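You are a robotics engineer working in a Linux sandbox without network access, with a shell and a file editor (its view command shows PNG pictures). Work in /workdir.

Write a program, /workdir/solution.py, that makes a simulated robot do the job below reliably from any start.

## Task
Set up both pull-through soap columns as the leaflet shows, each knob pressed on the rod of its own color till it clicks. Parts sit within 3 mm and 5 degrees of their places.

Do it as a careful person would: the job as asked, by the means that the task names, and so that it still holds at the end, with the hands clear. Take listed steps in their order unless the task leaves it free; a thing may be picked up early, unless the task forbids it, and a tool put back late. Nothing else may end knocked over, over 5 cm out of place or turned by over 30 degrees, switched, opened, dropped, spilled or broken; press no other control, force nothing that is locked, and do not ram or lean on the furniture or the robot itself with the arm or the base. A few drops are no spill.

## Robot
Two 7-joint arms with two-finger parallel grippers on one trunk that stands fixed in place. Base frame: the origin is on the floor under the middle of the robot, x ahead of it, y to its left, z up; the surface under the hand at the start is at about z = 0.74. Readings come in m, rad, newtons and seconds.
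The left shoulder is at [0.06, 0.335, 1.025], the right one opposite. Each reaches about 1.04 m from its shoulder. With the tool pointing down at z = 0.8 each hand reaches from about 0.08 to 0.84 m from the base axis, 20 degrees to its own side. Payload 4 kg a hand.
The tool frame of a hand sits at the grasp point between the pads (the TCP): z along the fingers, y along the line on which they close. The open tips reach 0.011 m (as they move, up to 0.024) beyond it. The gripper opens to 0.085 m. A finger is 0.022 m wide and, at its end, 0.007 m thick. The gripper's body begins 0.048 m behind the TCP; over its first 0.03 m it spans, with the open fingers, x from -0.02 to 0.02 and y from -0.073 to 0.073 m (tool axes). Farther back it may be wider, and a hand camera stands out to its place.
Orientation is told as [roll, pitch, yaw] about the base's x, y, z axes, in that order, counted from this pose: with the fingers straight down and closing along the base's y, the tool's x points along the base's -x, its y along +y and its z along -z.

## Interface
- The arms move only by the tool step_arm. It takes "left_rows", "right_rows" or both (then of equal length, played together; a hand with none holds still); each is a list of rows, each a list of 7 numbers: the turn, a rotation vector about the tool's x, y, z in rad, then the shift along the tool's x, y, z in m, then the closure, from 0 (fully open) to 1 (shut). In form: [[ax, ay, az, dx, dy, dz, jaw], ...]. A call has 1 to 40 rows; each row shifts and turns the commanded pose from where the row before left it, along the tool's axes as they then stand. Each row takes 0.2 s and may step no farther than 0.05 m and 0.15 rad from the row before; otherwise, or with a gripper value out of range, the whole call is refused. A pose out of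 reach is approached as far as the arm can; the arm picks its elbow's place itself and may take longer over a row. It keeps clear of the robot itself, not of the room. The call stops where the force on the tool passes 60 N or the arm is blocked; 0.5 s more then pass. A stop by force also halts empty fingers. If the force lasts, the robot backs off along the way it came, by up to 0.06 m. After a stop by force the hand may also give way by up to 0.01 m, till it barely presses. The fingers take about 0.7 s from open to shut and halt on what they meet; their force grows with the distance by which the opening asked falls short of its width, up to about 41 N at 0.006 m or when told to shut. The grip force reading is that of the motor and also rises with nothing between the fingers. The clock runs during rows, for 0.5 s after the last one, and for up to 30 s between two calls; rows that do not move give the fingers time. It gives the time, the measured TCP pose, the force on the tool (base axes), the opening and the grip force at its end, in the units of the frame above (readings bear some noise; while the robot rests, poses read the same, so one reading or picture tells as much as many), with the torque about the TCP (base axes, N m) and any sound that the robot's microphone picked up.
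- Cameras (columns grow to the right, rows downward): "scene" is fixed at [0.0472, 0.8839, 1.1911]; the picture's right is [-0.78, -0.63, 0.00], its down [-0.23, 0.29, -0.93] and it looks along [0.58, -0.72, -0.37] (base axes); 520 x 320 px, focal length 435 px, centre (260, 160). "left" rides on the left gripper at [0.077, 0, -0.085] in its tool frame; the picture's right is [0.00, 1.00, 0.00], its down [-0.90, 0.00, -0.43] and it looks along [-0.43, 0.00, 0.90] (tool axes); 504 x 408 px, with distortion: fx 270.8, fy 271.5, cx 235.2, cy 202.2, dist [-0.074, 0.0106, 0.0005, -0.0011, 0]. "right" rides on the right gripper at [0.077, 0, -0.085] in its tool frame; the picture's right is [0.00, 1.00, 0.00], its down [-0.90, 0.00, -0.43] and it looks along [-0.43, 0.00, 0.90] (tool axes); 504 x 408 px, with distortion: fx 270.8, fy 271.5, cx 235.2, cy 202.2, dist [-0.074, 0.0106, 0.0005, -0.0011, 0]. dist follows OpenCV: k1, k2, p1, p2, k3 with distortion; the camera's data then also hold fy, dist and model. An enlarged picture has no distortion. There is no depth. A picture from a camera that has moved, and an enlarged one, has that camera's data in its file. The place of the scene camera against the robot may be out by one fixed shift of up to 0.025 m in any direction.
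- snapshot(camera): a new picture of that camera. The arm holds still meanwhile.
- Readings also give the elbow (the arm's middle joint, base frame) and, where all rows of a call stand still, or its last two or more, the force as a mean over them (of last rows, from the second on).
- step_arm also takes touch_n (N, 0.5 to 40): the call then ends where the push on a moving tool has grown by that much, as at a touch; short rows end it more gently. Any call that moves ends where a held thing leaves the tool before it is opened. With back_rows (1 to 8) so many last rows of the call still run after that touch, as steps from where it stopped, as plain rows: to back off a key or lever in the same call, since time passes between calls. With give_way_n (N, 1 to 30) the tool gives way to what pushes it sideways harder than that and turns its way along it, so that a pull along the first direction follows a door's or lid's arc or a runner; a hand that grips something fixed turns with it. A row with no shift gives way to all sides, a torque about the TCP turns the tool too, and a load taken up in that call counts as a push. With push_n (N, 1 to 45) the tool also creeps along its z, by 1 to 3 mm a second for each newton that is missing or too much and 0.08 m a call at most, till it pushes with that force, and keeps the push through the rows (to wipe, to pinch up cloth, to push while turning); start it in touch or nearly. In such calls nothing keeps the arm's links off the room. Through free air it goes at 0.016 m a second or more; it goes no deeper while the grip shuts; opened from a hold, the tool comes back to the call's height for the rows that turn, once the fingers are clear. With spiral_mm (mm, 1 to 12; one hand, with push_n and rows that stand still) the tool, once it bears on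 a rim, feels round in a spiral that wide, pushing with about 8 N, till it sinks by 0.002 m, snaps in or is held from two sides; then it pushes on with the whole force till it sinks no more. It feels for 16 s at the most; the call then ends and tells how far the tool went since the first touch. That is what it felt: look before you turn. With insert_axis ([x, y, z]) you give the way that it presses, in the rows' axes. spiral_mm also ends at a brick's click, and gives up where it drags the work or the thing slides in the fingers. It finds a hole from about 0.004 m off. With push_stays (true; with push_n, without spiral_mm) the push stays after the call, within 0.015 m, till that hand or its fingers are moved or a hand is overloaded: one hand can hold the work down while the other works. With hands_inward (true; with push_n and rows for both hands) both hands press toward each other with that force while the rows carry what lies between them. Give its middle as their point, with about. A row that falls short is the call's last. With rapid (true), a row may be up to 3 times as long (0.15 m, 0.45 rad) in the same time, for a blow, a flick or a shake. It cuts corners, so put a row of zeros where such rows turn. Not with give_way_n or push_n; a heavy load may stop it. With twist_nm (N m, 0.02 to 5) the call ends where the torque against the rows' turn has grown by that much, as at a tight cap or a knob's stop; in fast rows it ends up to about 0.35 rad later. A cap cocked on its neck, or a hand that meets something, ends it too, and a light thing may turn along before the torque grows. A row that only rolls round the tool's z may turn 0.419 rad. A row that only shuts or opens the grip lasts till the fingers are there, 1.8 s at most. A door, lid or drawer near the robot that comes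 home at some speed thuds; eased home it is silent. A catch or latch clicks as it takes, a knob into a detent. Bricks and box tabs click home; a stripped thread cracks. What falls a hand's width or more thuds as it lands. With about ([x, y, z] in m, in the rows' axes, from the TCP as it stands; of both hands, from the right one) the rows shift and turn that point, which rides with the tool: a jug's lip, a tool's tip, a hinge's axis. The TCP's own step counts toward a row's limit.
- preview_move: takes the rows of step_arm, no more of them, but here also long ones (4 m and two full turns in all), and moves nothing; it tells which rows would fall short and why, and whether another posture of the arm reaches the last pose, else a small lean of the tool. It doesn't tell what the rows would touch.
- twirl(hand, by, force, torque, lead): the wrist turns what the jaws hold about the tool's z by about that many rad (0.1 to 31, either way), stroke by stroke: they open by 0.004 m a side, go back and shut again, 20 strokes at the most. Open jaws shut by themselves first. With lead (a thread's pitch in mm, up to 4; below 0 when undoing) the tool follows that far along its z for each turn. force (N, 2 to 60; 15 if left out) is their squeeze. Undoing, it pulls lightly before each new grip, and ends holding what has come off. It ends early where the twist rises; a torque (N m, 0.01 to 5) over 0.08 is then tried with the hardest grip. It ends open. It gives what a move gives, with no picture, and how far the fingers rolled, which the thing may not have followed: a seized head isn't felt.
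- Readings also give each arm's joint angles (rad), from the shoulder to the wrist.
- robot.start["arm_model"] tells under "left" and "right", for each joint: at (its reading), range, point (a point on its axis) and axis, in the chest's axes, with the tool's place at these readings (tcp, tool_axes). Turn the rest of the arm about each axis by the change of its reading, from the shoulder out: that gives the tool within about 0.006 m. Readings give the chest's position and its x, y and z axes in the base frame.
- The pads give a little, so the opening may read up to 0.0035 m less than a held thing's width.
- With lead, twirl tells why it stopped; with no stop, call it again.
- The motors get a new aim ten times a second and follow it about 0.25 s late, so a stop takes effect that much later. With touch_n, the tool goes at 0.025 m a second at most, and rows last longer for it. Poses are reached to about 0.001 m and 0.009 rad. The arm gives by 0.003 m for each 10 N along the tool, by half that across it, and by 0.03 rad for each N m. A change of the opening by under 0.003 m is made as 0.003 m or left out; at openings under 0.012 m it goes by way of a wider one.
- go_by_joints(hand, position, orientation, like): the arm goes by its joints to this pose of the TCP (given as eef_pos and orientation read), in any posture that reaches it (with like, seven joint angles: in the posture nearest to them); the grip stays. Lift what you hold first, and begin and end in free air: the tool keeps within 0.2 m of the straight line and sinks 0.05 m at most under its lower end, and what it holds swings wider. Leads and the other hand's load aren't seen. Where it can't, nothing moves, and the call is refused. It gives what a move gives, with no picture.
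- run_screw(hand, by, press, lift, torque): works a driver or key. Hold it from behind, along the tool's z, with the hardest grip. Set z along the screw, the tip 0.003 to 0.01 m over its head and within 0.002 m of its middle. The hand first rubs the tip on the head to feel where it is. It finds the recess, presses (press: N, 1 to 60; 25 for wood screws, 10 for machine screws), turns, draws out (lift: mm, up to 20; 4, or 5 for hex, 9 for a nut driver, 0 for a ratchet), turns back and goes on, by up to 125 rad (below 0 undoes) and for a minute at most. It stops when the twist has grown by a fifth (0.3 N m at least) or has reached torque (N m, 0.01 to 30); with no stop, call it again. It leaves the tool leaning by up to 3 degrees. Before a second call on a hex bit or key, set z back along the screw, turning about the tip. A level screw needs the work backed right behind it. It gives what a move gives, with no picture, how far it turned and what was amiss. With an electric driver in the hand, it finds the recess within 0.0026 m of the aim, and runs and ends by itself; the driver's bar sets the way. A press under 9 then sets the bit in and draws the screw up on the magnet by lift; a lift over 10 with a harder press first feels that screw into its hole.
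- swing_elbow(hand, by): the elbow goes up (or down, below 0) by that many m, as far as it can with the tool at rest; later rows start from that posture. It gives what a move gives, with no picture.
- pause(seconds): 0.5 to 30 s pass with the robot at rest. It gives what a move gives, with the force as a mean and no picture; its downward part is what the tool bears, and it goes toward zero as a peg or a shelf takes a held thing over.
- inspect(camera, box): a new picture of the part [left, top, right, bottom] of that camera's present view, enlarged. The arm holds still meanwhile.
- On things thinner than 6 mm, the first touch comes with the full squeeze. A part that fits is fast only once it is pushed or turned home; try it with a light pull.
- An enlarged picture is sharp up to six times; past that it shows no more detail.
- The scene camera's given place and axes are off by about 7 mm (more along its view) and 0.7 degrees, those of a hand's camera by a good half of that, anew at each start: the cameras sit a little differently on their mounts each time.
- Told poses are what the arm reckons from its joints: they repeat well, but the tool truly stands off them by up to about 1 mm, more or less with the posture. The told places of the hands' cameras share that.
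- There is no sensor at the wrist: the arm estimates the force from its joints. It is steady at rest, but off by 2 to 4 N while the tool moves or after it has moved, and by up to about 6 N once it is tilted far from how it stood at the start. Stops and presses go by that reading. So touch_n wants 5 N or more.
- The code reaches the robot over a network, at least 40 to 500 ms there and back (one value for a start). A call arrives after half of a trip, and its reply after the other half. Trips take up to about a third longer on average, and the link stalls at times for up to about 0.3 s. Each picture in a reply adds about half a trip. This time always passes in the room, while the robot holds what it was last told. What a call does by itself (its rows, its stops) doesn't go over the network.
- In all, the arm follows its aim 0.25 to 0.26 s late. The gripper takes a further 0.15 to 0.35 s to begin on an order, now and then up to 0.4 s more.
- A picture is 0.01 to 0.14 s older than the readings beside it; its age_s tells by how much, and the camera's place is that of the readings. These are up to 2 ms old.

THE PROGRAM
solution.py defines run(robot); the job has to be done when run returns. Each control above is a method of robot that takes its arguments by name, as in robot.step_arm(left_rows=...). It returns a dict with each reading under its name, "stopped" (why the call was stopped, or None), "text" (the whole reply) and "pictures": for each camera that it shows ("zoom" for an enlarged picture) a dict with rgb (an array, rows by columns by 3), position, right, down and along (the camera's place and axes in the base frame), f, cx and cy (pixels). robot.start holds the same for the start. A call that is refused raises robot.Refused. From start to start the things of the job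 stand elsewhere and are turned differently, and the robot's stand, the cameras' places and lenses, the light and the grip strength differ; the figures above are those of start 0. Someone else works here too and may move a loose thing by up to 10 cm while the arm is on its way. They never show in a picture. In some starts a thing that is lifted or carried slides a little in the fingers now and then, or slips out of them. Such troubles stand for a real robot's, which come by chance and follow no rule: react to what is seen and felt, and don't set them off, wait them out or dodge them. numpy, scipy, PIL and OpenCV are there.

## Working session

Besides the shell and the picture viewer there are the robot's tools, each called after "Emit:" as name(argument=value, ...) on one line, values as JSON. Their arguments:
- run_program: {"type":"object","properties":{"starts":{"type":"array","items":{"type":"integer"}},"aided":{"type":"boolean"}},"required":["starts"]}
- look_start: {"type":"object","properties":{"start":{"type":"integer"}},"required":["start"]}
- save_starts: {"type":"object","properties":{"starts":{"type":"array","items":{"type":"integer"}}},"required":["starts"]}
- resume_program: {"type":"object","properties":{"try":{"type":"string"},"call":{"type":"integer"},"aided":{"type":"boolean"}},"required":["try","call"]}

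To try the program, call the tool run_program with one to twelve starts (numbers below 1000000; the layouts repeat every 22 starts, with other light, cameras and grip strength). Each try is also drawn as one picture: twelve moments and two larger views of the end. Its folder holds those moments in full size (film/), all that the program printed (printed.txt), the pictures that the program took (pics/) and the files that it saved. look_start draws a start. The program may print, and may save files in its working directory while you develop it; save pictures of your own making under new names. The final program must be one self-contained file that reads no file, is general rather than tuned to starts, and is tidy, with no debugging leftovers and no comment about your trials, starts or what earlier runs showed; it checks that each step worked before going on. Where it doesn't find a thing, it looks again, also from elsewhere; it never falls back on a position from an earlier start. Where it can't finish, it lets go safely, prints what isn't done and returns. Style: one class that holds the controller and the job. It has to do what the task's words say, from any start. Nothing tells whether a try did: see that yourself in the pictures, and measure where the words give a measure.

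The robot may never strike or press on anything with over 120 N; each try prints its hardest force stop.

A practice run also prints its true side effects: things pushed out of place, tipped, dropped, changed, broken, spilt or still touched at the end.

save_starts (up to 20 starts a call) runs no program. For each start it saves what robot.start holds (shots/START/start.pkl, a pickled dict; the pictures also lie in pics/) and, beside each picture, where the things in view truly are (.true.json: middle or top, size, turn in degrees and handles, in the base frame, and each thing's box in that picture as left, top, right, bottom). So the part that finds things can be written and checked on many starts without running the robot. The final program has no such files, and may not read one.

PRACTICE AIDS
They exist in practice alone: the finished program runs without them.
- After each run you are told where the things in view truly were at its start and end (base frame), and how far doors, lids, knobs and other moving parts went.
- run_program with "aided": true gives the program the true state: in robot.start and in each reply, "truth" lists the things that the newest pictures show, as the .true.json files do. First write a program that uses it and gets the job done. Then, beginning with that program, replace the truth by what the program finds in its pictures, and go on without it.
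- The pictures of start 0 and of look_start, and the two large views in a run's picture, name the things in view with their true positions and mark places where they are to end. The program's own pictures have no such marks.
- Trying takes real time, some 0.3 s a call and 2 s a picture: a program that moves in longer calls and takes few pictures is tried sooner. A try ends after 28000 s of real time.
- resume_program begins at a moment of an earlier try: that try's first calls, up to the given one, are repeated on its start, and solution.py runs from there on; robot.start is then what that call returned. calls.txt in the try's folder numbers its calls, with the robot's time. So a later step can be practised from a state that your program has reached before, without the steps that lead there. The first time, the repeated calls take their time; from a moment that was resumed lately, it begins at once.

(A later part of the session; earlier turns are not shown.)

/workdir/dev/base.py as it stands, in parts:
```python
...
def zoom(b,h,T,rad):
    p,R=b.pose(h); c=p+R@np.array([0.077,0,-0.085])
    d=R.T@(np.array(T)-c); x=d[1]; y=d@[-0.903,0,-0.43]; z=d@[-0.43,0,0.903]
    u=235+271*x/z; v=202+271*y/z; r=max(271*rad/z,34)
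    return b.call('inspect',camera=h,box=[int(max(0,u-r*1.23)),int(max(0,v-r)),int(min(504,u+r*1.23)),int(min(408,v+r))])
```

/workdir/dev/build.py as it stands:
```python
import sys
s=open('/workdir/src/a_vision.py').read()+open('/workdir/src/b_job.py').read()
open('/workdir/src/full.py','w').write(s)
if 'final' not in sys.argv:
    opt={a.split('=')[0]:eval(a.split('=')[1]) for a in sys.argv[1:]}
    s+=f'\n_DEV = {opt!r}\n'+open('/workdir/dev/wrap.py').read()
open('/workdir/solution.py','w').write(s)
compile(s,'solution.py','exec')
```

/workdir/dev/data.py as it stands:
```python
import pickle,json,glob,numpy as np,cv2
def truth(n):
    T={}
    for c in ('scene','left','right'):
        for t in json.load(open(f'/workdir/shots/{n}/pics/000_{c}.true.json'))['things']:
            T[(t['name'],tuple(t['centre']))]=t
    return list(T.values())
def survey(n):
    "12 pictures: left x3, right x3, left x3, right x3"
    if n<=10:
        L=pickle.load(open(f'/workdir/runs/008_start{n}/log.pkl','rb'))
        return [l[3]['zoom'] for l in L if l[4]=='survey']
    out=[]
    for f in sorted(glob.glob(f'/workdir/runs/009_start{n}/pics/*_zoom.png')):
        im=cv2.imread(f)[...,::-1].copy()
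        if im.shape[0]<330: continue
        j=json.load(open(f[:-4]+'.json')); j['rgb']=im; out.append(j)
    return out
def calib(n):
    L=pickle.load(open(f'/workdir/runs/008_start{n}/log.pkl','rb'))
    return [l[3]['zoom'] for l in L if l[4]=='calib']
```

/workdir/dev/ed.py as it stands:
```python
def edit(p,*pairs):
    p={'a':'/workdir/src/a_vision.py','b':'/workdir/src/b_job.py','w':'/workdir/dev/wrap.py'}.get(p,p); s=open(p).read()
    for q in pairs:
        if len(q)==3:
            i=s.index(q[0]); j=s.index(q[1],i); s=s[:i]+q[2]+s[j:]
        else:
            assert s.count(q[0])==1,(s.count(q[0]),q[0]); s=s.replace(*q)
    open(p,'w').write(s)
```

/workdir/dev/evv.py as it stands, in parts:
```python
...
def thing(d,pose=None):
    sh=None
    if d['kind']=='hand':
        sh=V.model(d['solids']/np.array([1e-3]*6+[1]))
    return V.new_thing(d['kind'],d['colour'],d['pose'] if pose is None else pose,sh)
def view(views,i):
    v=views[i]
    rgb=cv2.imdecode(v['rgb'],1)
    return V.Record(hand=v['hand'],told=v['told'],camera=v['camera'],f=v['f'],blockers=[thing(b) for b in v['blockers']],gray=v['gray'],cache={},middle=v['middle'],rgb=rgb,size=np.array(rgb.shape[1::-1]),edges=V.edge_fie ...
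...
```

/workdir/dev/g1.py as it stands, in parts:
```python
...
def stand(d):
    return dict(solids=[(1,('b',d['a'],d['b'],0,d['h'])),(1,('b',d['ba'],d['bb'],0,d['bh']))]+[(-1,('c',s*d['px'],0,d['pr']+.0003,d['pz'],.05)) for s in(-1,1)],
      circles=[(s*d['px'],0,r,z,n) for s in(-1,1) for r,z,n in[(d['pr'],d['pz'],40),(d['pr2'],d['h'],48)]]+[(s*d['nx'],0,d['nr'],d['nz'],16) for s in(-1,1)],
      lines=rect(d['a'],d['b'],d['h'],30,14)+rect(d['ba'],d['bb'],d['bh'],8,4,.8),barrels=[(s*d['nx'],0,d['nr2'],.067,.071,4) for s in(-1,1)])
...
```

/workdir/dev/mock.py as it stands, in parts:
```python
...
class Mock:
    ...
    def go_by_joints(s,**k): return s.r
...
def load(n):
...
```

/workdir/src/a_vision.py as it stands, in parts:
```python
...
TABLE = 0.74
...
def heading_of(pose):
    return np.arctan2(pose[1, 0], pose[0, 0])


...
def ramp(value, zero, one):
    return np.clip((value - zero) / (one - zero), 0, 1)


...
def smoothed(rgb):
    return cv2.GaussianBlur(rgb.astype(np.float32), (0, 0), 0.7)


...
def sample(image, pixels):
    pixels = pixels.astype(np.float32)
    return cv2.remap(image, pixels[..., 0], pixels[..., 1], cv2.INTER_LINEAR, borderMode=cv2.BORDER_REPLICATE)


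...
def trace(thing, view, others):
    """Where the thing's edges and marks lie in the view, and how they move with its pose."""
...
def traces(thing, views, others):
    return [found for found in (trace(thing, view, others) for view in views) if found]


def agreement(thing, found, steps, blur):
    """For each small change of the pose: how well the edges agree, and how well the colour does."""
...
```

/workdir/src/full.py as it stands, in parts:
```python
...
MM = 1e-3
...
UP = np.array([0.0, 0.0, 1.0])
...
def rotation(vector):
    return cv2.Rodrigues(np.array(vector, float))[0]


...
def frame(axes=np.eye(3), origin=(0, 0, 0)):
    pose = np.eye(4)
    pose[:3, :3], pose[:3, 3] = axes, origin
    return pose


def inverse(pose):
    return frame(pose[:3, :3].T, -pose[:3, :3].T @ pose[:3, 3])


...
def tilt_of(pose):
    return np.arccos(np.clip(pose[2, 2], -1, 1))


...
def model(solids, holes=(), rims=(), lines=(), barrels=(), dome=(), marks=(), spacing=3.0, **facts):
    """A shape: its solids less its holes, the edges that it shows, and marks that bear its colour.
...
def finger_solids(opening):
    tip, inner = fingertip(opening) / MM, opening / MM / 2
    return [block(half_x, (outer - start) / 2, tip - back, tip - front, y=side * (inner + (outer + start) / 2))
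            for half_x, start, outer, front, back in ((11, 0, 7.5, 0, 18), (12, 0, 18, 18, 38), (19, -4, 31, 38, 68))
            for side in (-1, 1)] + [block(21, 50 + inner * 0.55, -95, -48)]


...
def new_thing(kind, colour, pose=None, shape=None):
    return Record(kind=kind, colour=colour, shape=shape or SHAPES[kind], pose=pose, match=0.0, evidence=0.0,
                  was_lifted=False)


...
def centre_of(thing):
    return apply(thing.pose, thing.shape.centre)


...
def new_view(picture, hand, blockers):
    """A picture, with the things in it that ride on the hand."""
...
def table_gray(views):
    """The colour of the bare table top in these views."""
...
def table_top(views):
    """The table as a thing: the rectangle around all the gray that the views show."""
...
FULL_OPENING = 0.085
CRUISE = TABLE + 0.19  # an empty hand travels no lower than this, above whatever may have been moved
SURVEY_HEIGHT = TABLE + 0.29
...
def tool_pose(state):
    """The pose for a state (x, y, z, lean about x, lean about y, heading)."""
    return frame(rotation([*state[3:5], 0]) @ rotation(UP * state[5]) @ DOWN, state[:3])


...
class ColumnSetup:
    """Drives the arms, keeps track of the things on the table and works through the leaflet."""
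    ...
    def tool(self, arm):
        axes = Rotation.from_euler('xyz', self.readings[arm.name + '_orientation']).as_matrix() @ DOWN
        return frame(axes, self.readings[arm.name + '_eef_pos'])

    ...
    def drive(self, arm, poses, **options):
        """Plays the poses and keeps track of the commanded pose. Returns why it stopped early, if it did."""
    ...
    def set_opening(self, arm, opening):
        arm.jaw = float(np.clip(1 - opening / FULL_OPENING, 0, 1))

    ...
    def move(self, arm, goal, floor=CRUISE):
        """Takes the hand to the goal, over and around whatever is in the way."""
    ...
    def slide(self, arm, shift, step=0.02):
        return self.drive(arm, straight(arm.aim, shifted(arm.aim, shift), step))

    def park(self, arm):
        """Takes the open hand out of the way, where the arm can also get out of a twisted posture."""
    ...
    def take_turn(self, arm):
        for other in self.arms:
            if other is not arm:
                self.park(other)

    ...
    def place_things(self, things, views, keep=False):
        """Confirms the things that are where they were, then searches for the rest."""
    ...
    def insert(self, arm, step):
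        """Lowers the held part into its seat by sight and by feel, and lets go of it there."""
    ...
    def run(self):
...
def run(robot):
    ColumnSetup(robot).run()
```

```bash
cd /workdir && cat > dev/s2.py <<'E'
"""re-run the search of the first survey from recorded pictures; prints only deviations from the truth"""
import glob,re,sys,json,time,numpy as np
sys.path[:0]=['/workdir/src','/workdir/dev']
from full import *
from data import truth
def go(run):
    n=int(run.split('start')[1]); T=truth(n%22); log=open(f'/workdir/runs/{run}/log.txt').read()
    mounts={m[0]:frame(rotation(np.array(m[2].split(),float)*MM),np.array(m[1].split(),float)*MM) for m in re.findall(r'calibrate (left|right) \[(.*?)\] \[(.*?)\]',log)}
    st=re.findall(r'calibrate left \[.*?\] \[.*?\] (\[.*?\]) t\S+ h(\S+)',log)[0]
    fs=sorted(glob.glob(f'/workdir/runs/{run}/pics/*zoom.json'),key=lambda s:int(s.split('/')[-1].split('_')[0]))[:24]
    CAM=frame(Rotation.from_matrix(np.array([[0,1,0],[-.903,0,-.43],[-.43,0,.903]]).T).as_matrix(),[.077,0,-.085]); views=[]
    for i,f in enumerate(fs):
        p=json.load(open(f)); p['rgb']=cv2.imread(f[:-4]+'png')[...,::-1].copy(); h='left' if i<12 else 'right'
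        v=new_view(p,h,[]); v.blockers=[new_thing('hand',None,v.told@inverse(CAM),model(finger_solids(.085)))]; v.camera=v.told@mounts[h]; views.append(v)
    for part in (views[:12],views[12:]):
        g=table_gray(part)
        for v in part: v.gray=g
    import pickle
    class R: start=pickle.load(open(f'/workdir/shots/{n%22}/start.pkl','rb'))
    j=ColumnSetup(R); j.table=table_top(views); j.stand.pose=frame(rotation(UP*np.radians(float(st[1]))),np.array(eval(st[0]))*MM)
    t0=time.time(); j.place_things(j.things,views,keep=True); msg=''
    for t in j.things[2:]:
        if t.pose is None: msg+=f' {t.kind}:NONE'; continue
        if t.kind=='ring': continue
        c=[q for q in T if t.kind in q['name'] and (t.kind=='board' or 'board' not in q['name']) and not(t.kind=='rod' and 'guide' in q['name']) and (t.kind not in('rod','knob') or t.colour in q['name'])]
        if not c: continue
        q=min(c,key=lambda q:np.linalg.norm(q['centre']-centre_of(t))); d=np.linalg.norm(q['centre']-centre_of(t))*1e3; a=np.degrees(tilt_of(t.pose))
        if d>10 or abs(a-q['tilt'])>25 or t.match<0.45: msg+=f" {t.kind}:m{t.match:.2f} d{d:.0f} t{a:.0f}/{q['tilt']}"
    print(run,msg or 'ok',flush=True)
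if __name__=='__main__':
    for r in sys.argv[1:]: go(r.split('/')[-1])
E
export OMP_NUM_THREADS=1; (timeout 560 python dev/s2.py runs/023_* runs/016_* runs/017_* > /tmp/a.txt 2>&1 &  timeout 560 python dev/s2.py runs/019_* runs/020_* runs/018_* > /tmp/b.txt 2>&1; wait); cat /tmp/a.txt /tmp/b.txt | grep -c ok; cat /tmp/a.txt /tmp/b.txt | grep -v " ok"
```

```text
19
023_start44  knob:m0.54 d4 t159/24
016_start0  knob:m0.51 d5 t169/24
016_start1  knob:m0.51 d4 t92/0
016_start11  tube:m0.41 d7 t8/11
016_start7  board:NONE ring:NONE
019_start28  guide:m0.58 d6 t178/0 tube:m0.42 d2 t0/0
020_start37  knob:m0.70 d1 t3/98
020_start38  knob:m0.65 d1 t3/98
```

```bash
cd /workdir && python - <<'E'
import sys; sys.path[:0]=['/workdir/src','/workdir/dev']
import evv,numpy as np, full as V, cv2
ev,views=evv.load('016_start7')
for k,e in enumerate(ev[:120]):
    if e['start']['kind']=='board':
        t=evv.thing(e['start'],e['pose']); o=[evv.thing(o) for o in e['others']]; vs=[evv.view(views,i) for i in e['views']]
        print(k,e['who'],(e['pose'][:2,3]*1e3).round(),round(np.degrees(V.heading_of(e['pose']))),round(e['match'],2),[(v.hand[0],*np.round([x[0] for x in V.agreement(t,V.traces(t,[v],o),np.zeros((1,6)),0)],2).tolist()) for v in vs])
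E
```

```text
17 likely_fits [506. 322.] 67 0.77 [('l', 0.78, 0.82), ('l', 0.78, 0.8), ('l', 0.76, 0.75)]
18 likely_fits [ 513. -264.] 90 0.37 [('r', 0.8, 0.13), ('r', 0.77, 0.09), ('r', 0.62, 0.55)]
19 likely_fits [443. 348.] 67 0.5 [('l', 0.57, 0.71), ('l', 0.45, 0.67), ('l', 0.5, 0.86)]
20 likely_fits [ 513. -264.] 90 0.37 [('r', 0.8, 0.13), ('r', 0.77, 0.09), ('r', 0.62, 0.55)]
21 likely_fits [505. 326.] 67 0.2 [('l', 0.33, 0.81), ('l', 0.4, 0.81), ('l', 0.29, 0.77)]
22 likely_fits [ 588. -266.] 90 0.19 [('r', 0.39, 0.36), ('r', 0.37, 0.17), ('r', 0.41, 0.1)]
```

```bash
cd /workdir && python - <<'E'
import sys,glob; sys.path[:0]=['/workdir/src','/workdir/dev']
import evv,numpy as np, full as V, cv2
np.set_printoptions(precision=2,suppress=True)
out=[]
for f in sorted(glob.glob('runs/01[69]_*/ev.pkl')+glob.glob('runs/02[03]_*/ev.pkl')):
    run=f.split('/')[1]; ev,views=evv.load(run); done=set()
    for k,e in enumerate(ev[:150]):
        if e['start']['kind']=='board' and e['who']=='likely_fits':
            t=evv.thing(e['start'],e['pose']); o=[evv.thing(o) for o in e['others']]; v=evv.view(views,e['views'][0]) if e['views'] else None
            if v is None or v.hand in done: continue
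            p=V.trace(t,v,o); ed,c=V.agreement(t,[p],np.zeros((1,6)),0)
            if ed[0]<0.65: continue
            done.add(v.hand); px=V.sample(V.smoothed(v.rgb),p.pixels[None,p.count:])[0]; m=np.median(px,0); r,g,b=np.log((m+4)/(v.gray+4))
            out.append((c[0],run,v.hand,m.round(),v.gray.round(),round(float(r-g),2),round(float(g-b),2),round(float(max(r,g)),2)))
out.sort(key=lambda o:o[0])
for o in out[:7]: print(f'{o[0]:.2f}',*o[1:])
a=np.array([o[5:] for o in out]); print(len(a),np.percentile(a,[0,10,50,90,100],axis=0))
E
```

```text
0.13 016_start7 right [254. 249. 176.] [216. 211. 190.] -0.0 0.24 0.16
0.43 016_start8 left [255. 228. 155.] [208. 202. 187.] 0.08 0.3 0.2
0.66 019_start27 right [253. 221. 151.] [195. 192. 174.] 0.12 0.28 0.26
0.67 019_start32 left [228. 194. 130.] [165. 156. 136.] 0.1 0.26 0.32
0.73 023_start45 left [168. 140.  93.] [130. 124. 109.] 0.14 0.27 0.25
0.73 016_start1 left [179. 152. 105.] [140. 137. 123.] 0.14 0.25 0.24
0.74 016_start2 left [168. 137.  89.] [150. 142. 126.] 0.15 0.3 0.11
60 [[0.   0.23 0.03]
 [0.13 0.25 0.13]
 [0.14 0.27 0.24]
 [0.15 0.31 0.33]
 [0.16 0.32 0.39]]
```

```bash
cd /workdir && cat > dev/e5.py <<'E'
import sys; sys.path.insert(0,'/workdir/dev')
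from ed import edit
edit('a',
("""        return ramp(warm, 0.04, 0.09) * ramp(warm, 0.24, 0.18) * ramp(yellow, 0.1, 0.18) * ramp(light, -0.4, -0.1)
""","""        reddish = np.maximum(ramp(warm, 0.04, 0.09), ramp(image[..., 0], 240, 250))  # bright light clips the red
        return reddish * ramp(warm, 0.24, 0.18) * ramp(yellow, 0.1, 0.18) * ramp(light, -0.4, -0.1)
"""))
E
python dev/e5.py && python dev/build.py && export OMP_NUM_THREADS=1 && python dev/s2.py 016_start7 016_start8 && cat > dev/s3.py <<'E'
import sys,glob; sys.path[:0]=['/workdir/src','/workdir/dev']
import evv,numpy as np, full as V
res={}
for f in sorted(glob.glob('runs/01[69]_*/ev.pkl')+glob.glob('runs/02[03]_*/ev.pkl')):
    run=f.split('/')[1]; ev,views=evv.load(run); n=0
    for k,e in enumerate(ev):
        if e['who']=='at_rest' and e['start']['colour'] and e['views'] and e['clock']<135:
            t=evv.thing(e['start'],e['pose']); o=[evv.thing(o) for o in e['others']]; v=evv.view(views,e['views'][0])
            p=V.trace(t,v,o)
            if not p: continue
            ed,c=V.agreement(t,[p],np.zeros((1,6)),0)
            if ed[0]>0.45: res.setdefault((t.kind,t.colour),[]).append((round(float(c[0]),2),run[4:]))
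for k,v in res.items(): print(k,len(v),sorted(v)[:3],np.median([x[0] for x in v]))
E
python dev/s3.py
```

```text
016_start7  ring:NONE
016_start8 ok
('cup', 'orange') 83 [(0.93, 'start7'), (0.98, 'start27'), (0.98, 'start41')] 1.0
('yoke', 'black') 28 [(0.93, 'start32'), (0.95, 'start45'), (0.96, 'start26')] 1.0
('rod', 'teal') 25 [(0.79, 'start28'), (0.83, 'start7'), (0.84, 'start36')] 0.91
('rod', 'pink') 27 [(0.8, 'start0'), (0.89, 'start38'), (0.89, 'start44')] 0.92
('guide', 'white') 56 [(0.0, 'start44'), (0.38, 'start30'), (0.75, 'start45')] 1.0
('knob', 'teal') 27 [(0.97, 'start44'), (1.0, 'start0'), (1.0, 'start11')] 1.0
('knob', 'pink') 28 [(0.9, 'start29'), (0.93, 'start28'), (0.96, 'start41')] 1.0
```

```bash
cd /workdir && mkdir -p dev/src_v6 && cp src/a_vision.py src/b_job.py dev/src_v6/ && python dev/build.py final && cp solution.py dev/src_v6/solution.py && OMP_NUM_THREADS=1 python dev/mock.py 3 | tail -1 && rm -rf runs/01[1-4]_*/pics runs/01[1-4]_*/ev.pkl
```

```text
3 cR0/0.5 cL0/0.1 yL0/0.8 tL0/0.0 tR0/0.2 rR12/0.8 rL0/0.0 gL0/0.0 gR0/0.2 kR0/0.9 Tr0/0 kR0/0.7 Tr0/0 sim 310 cpu 9 reach 0.710
```

Emit:
run_program(starts=[56,57,58,59,60,61,62,63], aided=false)

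```text
start 56: the program ran to its end; ended at 790 s after 471 calls; force stops 0; side effects: none; picture: runs/024_start56/film.png
truly, at the start (base frame, m): column stand middle [0.511, 0.105, 0.777], turned 106.0 degrees; double ring yoke middle [0.579, 0.5, 0.75], turned 82.0 degrees; end cup middle [0.324, 0.324, 0.756], turned 23.0 degrees; column tube middle [0.381, 0.51, 0.79], turned -24.0 degrees; pink disc rod middle [0.401, 0.377, 0.809], turned 147.0 degrees; spoked rod guide middle [0.306, 0.447, 0.753], turned -175.0 degrees; end cup middle [0.31, -0.052, 0.756], turned -120.0 degrees; column tube middle [0.478, -0.282, 0.791], turned -154.0 degrees; teal disc rod middle [0.486, -0.136, 0.809], turned 138.0 degrees; spoked rod guide middle [0.35, -0.229, 0.753], turned -5.0 degrees; pink knob middle [0.454, -0.052, 0.755], turned 17.0 degrees; teal knob middle [0.593, -0.172, 0.755], turned -63.0 degrees; right column parts board middle [0.43, -0.168, 0.746], turned -95.0 degrees; left column parts board middle [0.466, 0.4, 0.746], turned -82.0 degrees; column mould leaflet middle [0.83, 0.085, 0.873], turned -84.0 degrees
truly, at the end (base frame, m): column stand middle [0.511, 0.105, 0.777], turned 106.0 degrees; double ring yoke middle [0.51, 0.105, 0.81], turned 106.0 degrees; end cup middle [0.493, 0.166, 0.767], turned 23.0 degrees; column tube middle [0.493, 0.166, 0.806], turned -25.0 degrees; pink disc rod middle [0.492, 0.167, 0.824], turned 147.0 degrees; spoked rod guide middle [0.492, 0.166, 0.852], turned -179.0 degrees; end cup middle [0.528, 0.044, 0.767], turned -121.0 degrees; column tube middle [0.528, 0.044, 0.806], turned -157.0 degrees; teal disc rod middle [0.528, 0.045, 0.824], turned 138.0 degrees; spoked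 rod guide middle [0.528, 0.045, 0.852], turned -6.0 degrees; pink knob middle [0.492, 0.167, 0.888], turned -9.0 degrees; teal knob middle [0.528, 0.045, 0.888], turned -61.0 degrees; left column parts board middle [0.466, 0.4, 0.746], turned -82.0 degrees; thumb nut middle [0.518, -0.718, 0.746], turned -90.0 degrees; thumb nut middle [0.592, -0.718, 0.746], turned -90.0 degrees
Mishap: the stand is no longer where it was.
Mishap: the stand is no longer where it was.
Mishap: the stand is no longer where it was.
Mishap: the stand is no longer where it was.
Both columns are set up.

start 57: the program ran to its end; ended at 680 s after 425 calls; force stops 0; side effects: none; picture: runs/024_start57/film.png
truly, at the start (base frame, m): column stand middle [0.583, -0.012, 0.777], turned 75.0 degrees; double ring yoke middle [0.639, 0.373, 0.75], turned -168.0 degrees; end cup middle [0.421, 0.283, 0.756], turned -13.0 degrees; column tube middle [0.465, 0.42, 0.791], turned -88.0 degrees; pink disc rod middle [0.496, 0.292, 0.809], turned -83.0 degrees; spoked rod guide middle [0.384, 0.379, 0.753], turned -83.0 degrees; end cup middle [0.34, -0.259, 0.756], turned -51.0 degrees; column tube middle [0.565, -0.387, 0.791], turned 59.0 degrees; teal disc rod middle [0.605, -0.183, 0.809], turned 87.0 degrees; spoked rod guide middle [0.337, -0.348, 0.753], turned -165.0 degrees; pink knob middle [0.645, -0.381, 0.757], turned -8.0 degrees; teal knob middle [0.561, -0.279, 0.757], turned 137.0 degrees; left column parts board middle [0.489, 0.342, 0.746], turned -83.0 degrees; right column parts board middle [0.494, -0.284, 0.746], turned -88.0 degrees
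truly, at the end (base frame, m): column stand middle [0.583, -0.011, 0.777], turned 75.0 degrees; double ring yoke middle [0.582, -0.011, 0.81], turned -105.0 degrees; end cup middle [0.599, 0.051, 0.767], turned -15.0 degrees; column tube middle [0.599, 0.051, 0.806], turned -88.0 degrees; pink disc rod middle [0.6, 0.05, 0.824], turned -82.0 degrees; spoked rod guide middle [0.599, 0.05, 0.852], turned -77.0 degrees; end cup middle [0.565, -0.074, 0.767], turned -51.0 degrees; column tube middle [0.565, -0.073, 0.806], turned 59.0 degrees; teal disc rod middle [0.565, -0.074, 0.824], turned 86.0 degrees; spoked rod guide middle [0.565, -0.073, 0.852], turned 165.0 degrees; pink knob middle [0.6, 0.05, 0.888], turned -8.0 degrees; left column parts board middle [0.489, 0.342, 0.746], turned -83.0 degrees; right column parts board middle [0.494, -0.284, 0.746], turned -88.0 degrees
Mishap: the guide slipped out of the left hand.
Both columns are set up.

start 58: the program ran to its end; ended at 604 s after 364 calls; force stops 0; side effects: none; picture: runs/024_start58/film.png
truly, at the start (base frame, m): column stand middle [0.562, -0.011, 0.777], turned 115.0 degrees; double ring yoke middle [0.647, 0.291, 0.75], turned -94.0 degrees; end cup middle [0.337, 0.37, 0.754], turned -11.0 degrees; column tube middle [0.515, 0.365, 0.791], turned 178.0 degrees; pink disc rod middle [0.482, 0.206, 0.809], turned 59.0 degrees; spoked rod guide middle [0.434, 0.346, 0.753], turned 30.0 degrees; end cup middle [0.362, -0.233, 0.756], turned 25.0 degrees; column tube middle [0.484, -0.392, 0.791], turned 174.0 degrees; teal disc rod middle [0.566, -0.302, 0.809], turned -85.0 degrees; spoked rod guide middle [0.36, -0.364, 0.753], turned 162.0 degrees; pink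 knob middle [0.649, -0.378, 0.757], turned -149.0 degrees; teal knob middle [0.568, -0.356, 0.757], turned 98.0 degrees; right column parts board middle [0.489, -0.3, 0.746], turned -85.0 degrees; left column parts board middle [0.512, 0.302, 0.746], turned -83.0 degrees; column mould leaflet middle [0.819, -0.098, 0.873], turned -84.0 degrees
truly, at the end (base frame, m): column stand middle [0.562, -0.011, 0.777], turned 115.0 degrees; double ring yoke middle [0.562, -0.011, 0.81], turned -65.0 degrees; end cup middle [0.536, 0.047, 0.767], turned -57.0 degrees; column tube middle [0.536, 0.047, 0.806], turned 176.0 degrees; pink disc rod middle [0.535, 0.047, 0.824], turned 55.0 degrees; spoked rod guide middle [0.536, 0.048, 0.852], turned 29.0 degrees; end cup middle [0.59, -0.068, 0.767], turned 25.0 degrees; column tube middle [0.59, -0.068, 0.806], turned 174.0 degrees; teal disc rod middle [0.59, -0.068, 0.824], turned -85.0 degrees; spoked rod guide middle [0.59, -0.068, 0.852], turned 163.0 degrees; pink knob middle [0.535, 0.048, 0.888], turned -156.0 degrees; teal knob middle [0.59, -0.068, 0.888], turned 98.0 degrees; right column parts board middle [0.489, -0.3, 0.746], turned -85.0 degrees; left column parts board middle [0.512, 0.302, 0.746], turned -83.0 degrees
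Both columns are set up.

start 59: the program ran to its end; ended at 582 s after 368 calls; force stops 0; side effects: none; picture: runs/024_start59/film.png
truly, at the start (base frame, m): column stand middle [0.584, 0.021, 0.777], turned -164.0 degrees; double ring yoke middle [0.716, 0.34, 0.75], turned 6.0 degrees; end cup middle [0.415, 0.292, 0.756], turned 3.0 degrees; column tube middle [0.554, 0.422, 0.79], turned 97.0 degrees; pink disc rod middle [0.62, 0.195, 0.809], turned 71.0 degrees; spoked rod guide middle [0.399, 0.392, 0.753], turned 40.0 degrees; end cup middle [0.447, -0.156, 0.756], turned -129.0 degrees; column tube middle [0.669, -0.189, 0.791], turned -124.0 degrees; teal disc rod middle [0.575, -0.252, 0.809], turned -88.0 degrees; spoked rod guide middle [0.413, -0.258, 0.753], turned 41.0 degrees; pink knob middle [0.687, -0.387, 0.752], turned -22.0 degrees; teal knob middle [0.631, -0.284, 0.757], turned 180.0 degrees; right column parts board middle [0.568, -0.23, 0.746], turned -101.0 degrees; left column parts board middle [0.552, 0.301, 0.746], turned -88.0 degrees
truly, at the end (base frame, m): column stand middle [0.584, 0.021, 0.777], turned -164.0 degrees; double ring yoke middle [0.583, 0.021, 0.81], turned 16.0 degrees; end cup middle [0.646, 0.039, 0.767], turned -12.0 degrees; column tube middle [0.646, 0.039, 0.806], turned 97.0 degrees; pink disc rod middle [0.645, 0.039, 0.824], turned 70.0 degrees; spoked rod guide middle [0.646, 0.038, 0.852], turned 40.0 degrees; end cup middle [0.522, 0.003, 0.767], turned -122.0 degrees; column tube middle [0.521, 0.003, 0.806], turned -124.0 degrees; teal disc rod middle [0.522, 0.004, 0.824], turned -87.0 degrees; spoked rod guide middle [0.521, 0.004, 0.852], turned 42.0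 degrees; pink knob middle [0.479, -0.161, 0.757], turned 98.0 degrees; teal knob middle [0.522, 0.004, 0.888], turned -179.0 degrees; right column parts board middle [0.568, -0.23, 0.746], turned -101.0 degrees; left column parts board middle [0.552, 0.301, 0.746], turned -88.0 degrees
Mishap: the right hand was stopped: the pose is out of reach.
Mishap: the right hand was stopped: the pose is out of reach.
Mishap: the right hand was stopped: the pose is out of reach.
Mishap: the right hand was stopped: the pose is out of reach.
Mishap: the right hand was stopped: the pose is out of reach.
Mishap: the right hand was stopped: the pose is out of reach.
Mishap: the right hand was stopped: the pose is out of reach.
Mishap: the right hand was stopped: the pose is out of reach.
Mishap: the right hand was stopped: the pose is out of reach.
Mishap: the right hand was stopped: the pose is out of reach.
Mishap: the right hand was stopped: the pose is out of reach.
Mishap: the right hand was stopped: the pose is out of reach.
Not done: pink knob.

start 60: the program ran to its end; ended at 638 s after 458 calls; force stops 0; side effects: none; picture: runs/024_start60/film.png
truly, at the start (base frame, m): column stand middle [0.648, -0.025, 0.777], turned 154.0 degrees; double ring yoke middle [0.726, 0.207, 0.75], turned -78.0 degrees; end cup middle [0.439, 0.263, 0.756], turned 73.0 degrees; column tube middle [0.589, 0.427, 0.791], turned 70.0 degrees; pink disc rod middle [0.682, 0.396, 0.809], turned 35.0 degrees; spoked rod guide middle [0.434, 0.42, 0.753], turned 169.0 degrees; end cup middle [0.504, -0.241, 0.756], turned 88.0 degrees; column tube middle [0.68, -0.362, 0.791], turned -67.0 degrees; teal disc rod middle [0.64, -0.263, 0.809], turned -131.0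 degrees; spoked rod guide middle [0.462, -0.374, 0.753], turned 41.0 degrees; pink knob middle [0.539, -0.144, 0.752], turned 156.0 degrees; teal knob middle [0.566, -0.286, 0.757], turned 162.0 degrees; right column parts board middle [0.595, -0.282, 0.746], turned -97.0 degrees; left column parts board middle [0.576, 0.324, 0.746], turned -92.0 degrees
truly, at the end (base frame, m): column stand middle [0.648, -0.025, 0.777], turned 154.0 degrees; double ring yoke middle [0.647, -0.026, 0.81], turned -26.0 degrees; end cup middle [0.591, 0.002, 0.767], turned 72.0 degrees; column tube middle [0.591, 0.002, 0.806], turned 71.0 degrees; pink disc rod middle [0.59, 0.002, 0.824], turned 34.0 degrees; spoked rod guide middle [0.59, 0.002, 0.852], turned 169.0 degrees; end cup middle [0.705, -0.054, 0.767], turned 95.0 degrees; column tube middle [0.704, -0.054, 0.806], turned -37.0 degrees; teal disc rod middle [0.704, -0.054, 0.824], turned -132.0 degrees; spoked rod guide middle [0.704, -0.054, 0.852], turned 65.0 degrees; pink knob middle [0.59, 0.002, 0.888], turned 175.0 degrees; teal knob middle [0.704, -0.054, 0.888], turned 177.0 degrees; left column parts board middle [0.576, 0.324, 0.746], turned -92.0 degrees; right column parts board middle [0.595, -0.282, 0.746], turned -97.0 degrees
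Mishap: the rod slipped out of the right hand.
Both columns are set up.

start 61: the program ran to its end; ended at 643 s after 397 calls; force stops 0; side effects: none; picture: runs/024_start61/film.png
truly, at the start (base frame, m): column stand middle [0.516, -0.087, 0.777], turned -14.0 degrees; double ring yoke middle [0.568, 0.264, 0.75], turned -104.0 degrees; end cup middle [0.282, 0.204, 0.754], turned -71.0 degrees; column tube middle [0.368, 0.186, 0.791], turned 60.0 degrees; pink disc rod middle [0.446, 0.121, 0.809], turned -150.0 degrees; spoked rod guide middle [0.602, 0.115, 0.751], turned -99.0 degrees; end cup middle [0.32, -0.306, 0.756], turned -122.0 degrees; column tube middle [0.554, -0.257, 0.791], turned 24.0 degrees; teal disc rod middle [0.451, -0.276, 0.809], turned -22.0 degrees; spoked rod guide middle [0.323, -0.465, 0.753], turned -127.0 degrees; pink knob middle [0.541, -0.371, 0.757], turned -46.0 degrees; teal knob middle [0.599, -0.43, 0.754], turned -86.0 degrees; right column parts board middle [0.441, -0.363, 0.746], turned -69.0 degrees; left column parts board middle [0.449, 0.223, 0.746], turned -92.0 degrees; column mould leaflet middle [0.81, -0.186, 0.873], turned -99.0 degrees
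truly, at the end (base frame, m): column stand middle [0.516, -0.087, 0.777], turned -14.0 degrees; double ring yoke middle [0.515, -0.087, 0.81], turned -14.0 degrees; end cup middle [0.453, -0.071, 0.767], turned -70.0 degrees; column tube middle [0.453, -0.071, 0.806], turned 60.0 degrees; pink disc rod middle [0.453, -0.071, 0.824], turned -151.0 degrees; spoked rod guide middle [0.452, -0.071, 0.852], turned -98.0 degrees; end cup middle [0.578, -0.103, 0.767], turned -107.0 degrees; column tube middle [0.577, -0.103, 0.806], turned 23.0 degrees; teal disc rod middle [0.577, -0.103, 0.824], turned -23.0 degrees; spoked rod guide middle [0.577, -0.103, 0.852], turned -127.0 degrees; pink knob middle [0.453, -0.071, 0.888], turned -47.0 degrees; teal knob middle [0.577, -0.103, 0.888], turned -86.0 degrees; right column parts board middle [0.441, -0.363, 0.746], turned -69.0 degrees
Mishap: the cup slipped out of the right hand.
Both columns are set up.

start 62: the program ran to its end; ended at 529 s after 387 calls; force stops 0; side effects: none; picture: runs/024_start62/film.png
truly, at the start (base frame, m): column stand middle [0.577, 0.059, 0.777], turned -34.0 degrees; double ring yoke middle [0.691, 0.344, 0.75], turned 133.0 degrees; end cup middle [0.379, 0.246, 0.755], turned 72.0 degrees; column tube middle [0.53, 0.429, 0.789], turned -32.0 degrees; pink disc rod middle [0.542, 0.256, 0.809], turned -92.0 degrees; spoked rod guide middle [0.381, 0.346, 0.752], turned -170.0 degrees; end cup middle [0.388, -0.179, 0.756], turned -124.0 degrees; column tube middle [0.665, -0.382, 0.791], turned 145.0 degrees; teal disc rod middle [0.616, -0.25, 0.809], turned -101.0 degrees; spoked rod guide middle [0.401, -0.307, 0.753], turned -116.0 degrees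; pink knob middle [0.694, -0.236, 0.757], turned -81.0 degrees; teal knob middle [0.577, -0.374, 0.757], turned 89.0 degrees; right column parts board middle [0.541, -0.281, 0.746], turned -93.0 degrees; left column parts board middle [0.543, 0.306, 0.746], turned -92.0 degrees
truly, at the end (base frame, m): column stand middle [0.577, 0.059, 0.777], turned -34.0 degrees; double ring yoke middle [0.577, 0.059, 0.81], turned 146.0 degrees; end cup middle [0.523, 0.095, 0.767], turned 73.0 degrees; column tube middle [0.523, 0.095, 0.806], turned -34.0 degrees; pink disc rod middle [0.524, 0.095, 0.824], turned -92.0 degrees; spoked rod guide middle [0.523, 0.096, 0.852], turned -169.0 degrees; end cup middle [0.63, 0.024, 0.767], turned -125.0 degrees; column tube middle [0.629, 0.023, 0.806], turned 146.0 degrees; teal disc rod middle [0.63, 0.023, 0.824], turned -101.0 degrees; spoked rod guide middle [0.629, 0.023, 0.852], turned -116.0 degrees; pink knob middle [0.524, 0.095, 0.888], turned -81.0 degrees; teal knob middle [0.63, 0.023, 0.888], turned 89.0 degrees; left column parts board middle [0.543, 0.306, 0.746], turned -92.0 degrees; right column parts board middle [0.541, -0.28, 0.746], turned -93.0 degrees
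Both columns are set up.

start 63: the program ran to its end; ended at 629 s after 353 calls; force stops 0; side effects: none; picture: runs/024_start63/film.png
truly, at the start (base frame, m): column stand middle [0.428, -0.114, 0.777], turned -10.0 degrees; double ring yoke middle [0.553, 0.318, 0.75], turned 43.0 degrees; end cup middle [0.323, 0.108, 0.755], turned 151.0 degrees; column tube middle [0.377, 0.312, 0.791], turned -97.0 degrees; pink disc rod middle [0.42, 0.188, 0.809], turned -83.0 degrees; spoked rod guide middle [0.27, 0.296, 0.753], turned 4.0 degrees; end cup middle [0.267, -0.253, 0.756], turned 109.0 degrees; column tube middle [0.379, -0.411, 0.791], turned -6.0 degrees; teal disc rod middle [0.3, -0.373, 0.809], turned 42.0 degrees; spoked rod guide middle [0.508, -0.382, 0.753], turned -118.0 degrees; pink knob middle [0.546, -0.253, 0.757], turned 154.0 degrees; teal knob middle [0.467, -0.457, 0.757], turned -21.0 degrees; left column parts board middle [0.414, 0.238, 0.746], turned -83.0 degrees; right column parts board middle [0.406, -0.353, 0.746], turned -93.0 degrees; column mould leaflet middle [0.75, -0.128, 0.873], turned -85.0 degrees
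truly, at the end (base frame, m): column stand middle [0.428, -0.114, 0.777], turned -10.0 degrees; double ring yoke middle [0.427, -0.114, 0.81], turned -10.0 degrees; end cup middle [0.365, -0.102, 0.767], turned 151.0 degrees; column tube middle [0.365, -0.103, 0.806], turned -97.0 degrees; pink disc rod middle [0.365, -0.103, 0.824], turned -82.0 degrees; spoked rod guide middle [0.365, -0.103, 0.852], turned 4.0 degrees; end cup middle [0.491, -0.124, 0.767], turned 108.0 degrees; column tube middle [0.49, -0.125, 0.806], turned -6.0 degrees; teal disc rod middle [0.49, -0.125, 0.824], turned 41.0 degrees; spoked rod guide middle [0.491, -0.125, 0.852], turned -118.0 degrees; pink knob middle [0.365, -0.103, 0.888], turned 155.0 degrees; teal knob middle [0.49, -0.125, 0.888], turned -22.0 degrees; right column parts board middle [0.406, -0.353, 0.746], turned -93.0 degrees; left column parts board middle [0.414, 0.238, 0.746], turned -83.0 degrees
Both columns are set up.
```

```bash
cd /workdir; awk '{printf "%s:%s:%s ", $1,$2,substr($4,1,4)}' runs/024_start59/calls.txt | tr ' ' '\n' | tail -52 | tr '\n' ' '; echo; head -c 500 runs/024_start59/calls.txt; python - <<'E'
import glob,cv2,numpy as np
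f=sorted(glob.glob('/workdir/runs/024_start59/film/*.png')); print([x.split('/')[-1] for x in f])
p=sorted(glob.glob('/workdir/runs/024_start59/pics/*.png'),key=lambda s:int(s.split('/')[-1].split('_')[0]))
cv2.imwrite('/workdir/dev/m.png',np.hstack([cv2.resize(cv2.imread(f[-1]),(520,320)),cv2.resize(cv2.imread(p[-1]),(395,320)),cv2.resize(cv2.imread(p[-2]),(395,320))]))
E
```

```text
317:500.4:step 318:504.3:step 319:505.2:step 320:506.6:step 321:508.2:step 322:508.4:insp 323:508.9:insp 324:509.8:prev 325:510.9:step 326:512.1:step 327:514.0:step 328:515.9:step 329:517.0:step 330:518.4:step 331:520.0:step 332:520.2:insp 333:520.7:insp 334:521.2:insp 335:521.7:insp 336:522.6:prev 337:526.2:step 338:526.4:insp 339:526.8:insp 340:529.0:prev 341:529.3:prev 342:536.9:step 343:537.1:insp 344:537.5:insp 345:539.7:prev 346:540.0:prev 347:541.2:step 348:544.0:step 349:546.1:step 350:547.5:step 351:554.1:step 352:554.4:insp 353:555.7:step 354:558.9:step 355:560.3:step 356:561.8:step 357:570.8:step 358:571.8:step 359:572.7:step 360:573.7:step 361:574.7:step 362:575.7:step 363:576.7:step 364:577.9:step 365:578.8:step 366:579.8:step 367:580.8:step 368:581.8:step 
1 3.0 s step_arm
2 6.0 s step_arm
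3 9.2 s step_arm
4 9.4 s inspect
5 9.8 s inspect
6 10.2 s inspect
7 13.0 s step_arm
8 13.3 s inspect
9 13.7 s inspect
10 14.0 s inspect
11 16.7 s step_arm
12 17.1 s inspect
13 17.5 s inspect
14 17.9 s inspect
15 20.8 s step_arm
16 21.0 s inspect
17 21.4 s inspect
18 21.7 s inspect
19 24.3 s step_arm
20 27.5 s step_arm
21 27.7 s inspect
22 28.1 s inspect
23 28.5 s inspect
24 31.2 s step_arm
25 31.4 s inspect
26 31.8 s inspect
27 32.2 s inspect
28 34.9 s step_arm
['00_0s.png', '01_27s.png', '02_55s.png', '03_79s.png', '04_138s.png', '05_175s.png', '06_206s.png', '07_271s.png', '08_337s.png', '09_419s.png', '10_494s.png', '11_582s.png']
```

View /workdir/dev/m.png

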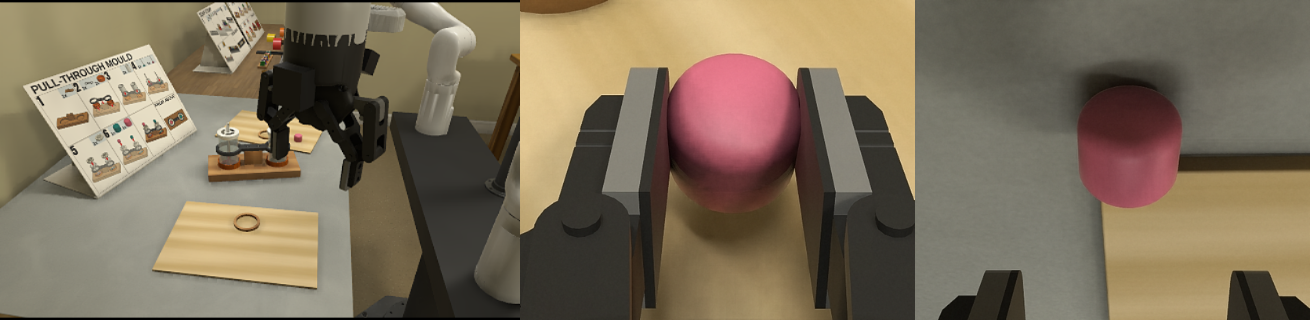

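```bash
cd /workdir && cat > dev/probe1.py <<'E'
import numpy as np
def run(robot):
    r=robot.start
    def show(r): print([np.round(r['right_'+k],3).tolist() for k in ('eef_pos','orientation','joint angles','elbow')], r.get('stopped'), [l[:300] for l in r['text'].split('\n') if not l.startswith(('clock','left','right_','chest'))])
    show(r)
    m=r.get('arm_model')
    if m: print([j['range'] for j in m['right']['joints']] if 'joints' in m['right'] else str(m['right'])[:300])
    try: show(robot.go_by_joints(hand='right',position=[0.42,-0.52,1.08],orientation=[0,0,-1.0],like=[-0.5,0.3,0,1.5,0,1.3,2.6]))
    except robot.Refused as e: print('refused',e)
E
cp dev/probe1.py solution.py; python - <<'E'
import pickle
s=pickle.load(open('/workdir/shots/15/start.pkl','rb'))['arm_model']['right']
print([j['range'] for j in (s['joints'] if 'joints' in s else s)])
E
```

```text
Traceback (most recent call last):
  File "<stdin>", line 3, in <module>
TypeError: string indices must be integers, not 'str'
```

Emit:
resume_program(try="024_start59", call=358)

```text
start 59: the program ran to its end; ended at 583 s after 1 calls; force stops 0; side effects: none; picture: runs/025_start59/film.png
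truly, at the start (base frame, m): column stand middle [0.584, 0.021, 0.777], turned -164.0 degrees; double ring yoke middle [0.716, 0.34, 0.75], turned 6.0 degrees; end cup middle [0.415, 0.292, 0.756], turned 3.0 degrees; column tube middle [0.554, 0.422, 0.79], turned 97.0 degrees; pink disc rod middle [0.62, 0.195, 0.809], turned 71.0 degrees; spoked rod guide middle [0.399, 0.392, 0.753], turned 40.0 degrees; end cup middle [0.447, -0.156, 0.756], turned -129.0 degrees; column tube middle [0.669, -0.189, 0.791], turned -124.0 degrees; teal disc rod middle [0.575, -0.252, 0.809], turned -88.0 degrees; spoked rod guide middle [0.413, -0.258, 0.753], turned 41.0 degrees; pink knob middle [0.687, -0.387, 0.752], turned -22.0 degrees; teal knob middle [0.631, -0.284, 0.757], turned 180.0 degrees; right column parts board middle [0.568, -0.23, 0.746], turned -101.0 degrees; left column parts board middle [0.552, 0.301, 0.746], turned -88.0 degrees
truly, at the end (base frame, m): column stand middle [0.584, 0.021, 0.777], turned -164.0 degrees; double ring yoke middle [0.583, 0.021, 0.81], turned 16.0 degrees; end cup middle [0.646, 0.039, 0.767], turned -12.0 degrees; column tube middle [0.646, 0.039, 0.806], turned 97.0 degrees; pink disc rod middle [0.645, 0.039, 0.824], turned 70.0 degrees; spoked rod guide middle [0.646, 0.038, 0.852], turned 40.0 degrees; end cup middle [0.522, 0.003, 0.767], turned -122.0 degrees; column tube middle [0.521, 0.003, 0.806], turned -124.0 degrees; teal disc rod middle [0.522, 0.004, 0.824], turned -87.0 degrees; spoked rod guide middle [0.521, 0.004, 0.852], turned 42.0 degrees; pink knob middle [0.479, -0.161, 0.757], turned 98.0 degrees; teal knob middle [0.522, 0.004, 0.888], turned -179.0 degrees; left column parts board middle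 [0.552, 0.301, 0.746], turned -88.0 degrees
[[0.434, -0.395, 1.03], [0.365, -0.129, -1.983], [-0.824, 1.094, -2.171, 1.972, -1.906, -2.047, 3.058], [0.301, -0.613, 1.222]] None ['right hand out of reach, approached as far as the arm can: row 1 (row 1: joint 6, 7 at its end (1 is at the shoulder); short by 0.008 m and 0.052 rad)', "right joints allow a turn about the tool's z of: [6.283, 0.0]"]
{'at': [-0.28955, 0.51854, -0.94928, 1.34705, 0.41644, 1.48196, 2.51066], 'range': [[-3.05433, 3.05433], [-2.19911, 2.19911], [-3.05433, 3.05433], [0.03491, 2.53073], [-3.05433, 3.05433], [-2.04204, 2.04204], [-3.05433, 3.05433]], 'point': [[0.06, -0.33, -0.1284], [0.0585, -0.3352, 0.0], [0.1566, -0
[[0.42, -0.52, 1.08], [0.002, 0.0, -0.997], [-0.52, 0.23, -0.038, 1.484, 0.007, 1.428, 2.628], [0.141, -0.382, 1.434]] None []
```

```bash
cd /workdir && cat > dev/e6.py <<'E'
import sys; sys.path.insert(0,'/workdir/dev')
from ed import edit
edit('b',
("""EASY_POSTURE = [-0.5, 0.3, 0.0, 1.5, 0.0, 1.3, 2.6]
""","""PARKING_HEIGHT = TABLE + 0.34
EASY_POSTURE = [-0.5, 0.3, 0.0, 1.5, 0.0, 1.3, 2.6]
OUT_OF_REACH = 'the pose is out of reach'
"""),
("return reply['stopped'] or 'the pose is out of reach'","return reply['stopped'] or OUT_OF_REACH"),
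("""        stopped = self.drive(arm, poses or [goal])
        if stopped:
""","""        stopped = self.drive(arm, poses or [goal])
        if stopped == OUT_OF_REACH:
            self.untwist(arm)
        if stopped:
"""),
("""    def park(self, arm):
""","""    def take_turn(self, arm):""","""    def park(self, arm):
        \"\"\"Takes the open hand out of the way, and the arm out of any twisted posture.\"\"\"
        if arm.is_parked:
            return
        self.set_opening(arm, FULL_OPENING)
        self.move(arm, tool_pose([*arm.parking, 0, 0, arm.side]), CRUISE if self.surveys else SURVEY_HEIGHT)
        joints = self.readings[arm.name + '_joint angles']
        if abs(joints[0]) > 1.6 or abs(joints[4]) > 0.8:
            self.untwist(arm)
        arm.is_parked = True

    def untwist(self, arm):
        \"\"\"Lifts the hand over everything, then takes the arm by its joints to an easy posture at its parking place.\"\"\"
        self.slide(arm, UP * max(0, PARKING_HEIGHT - arm.aim[2, 3]))
        if arm.aim[2, 3] > CRUISE + 0.06:
            self.readings.update(self.robot.go_by_joints(hand=arm.name, position=arm.parking,
                                                         orientation=[0, 0, arm.side], like=EASY_POSTURE))
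            arm.aim = self.tool(arm)

"""),
("""        arm = Record(name=name, side=side, shoulder=np.array([0.06, 0.335 * side, 1.025]), lens=self.readings['pictures'][name],
                     mount=None, gray=None, jaw=0.0, load=None, hold=None, goal=None, heading=0.0, mishaps=0, is_parked=False)
""","""        arm = Record(name=name, side=side, shoulder=np.array([0.06, 0.335 * side, 1.025]),
                     parking=[0.42, 0.52 * side, PARKING_HEIGHT], is_parked=False,
                     lens=self.readings['pictures'][name], mount=None, gray=None,
                     jaw=0.0, load=None, hold=None, goal=None, heading=0.0, mishaps=0)
"""))
E
python dev/e6.py && python dev/build.py && OMP_NUM_THREADS=1 python dev/mock.py 15 | tail -1; grep -c "out of reach" runs/01[6-9]*/log.txt runs/02*/log.txt | grep -v ":0"; python - <<'E'
import glob,re,numpy as np
for f in sorted(glob.glob('/workdir/runs/01[6-9]*/log.txt')+glob.glob('/workdir/runs/02*/log.txt')):
    J=np.array([eval(m) for m in re.findall(r' j (\[.*?\])',open(f).read())][6:])
    if (J[:,5]<0).any() or (abs(J[:,4])>2.2).any(): print(f.split('/')[-2],(J[:,5]<0).sum(),abs(J[:,4]).max(),end='; ')
E
```

```text
15 cR0/0.0 cL0/0.0 yL12/0.8 tL0/0.1 tR0/0.0 rR0/0.0 rL0/0.4 gL0/0.2 gR0/0.2 kR0/0.7 Tr0/0 kR58*/2.3 kL0/1.1 Tl0/0 sim 340 cpu 12 reach 0.709
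runs/023_start43/log.txt:2
017_start1 3 1.1; 018_start14 5 0.9; 020_start38 6 3.1; 
```

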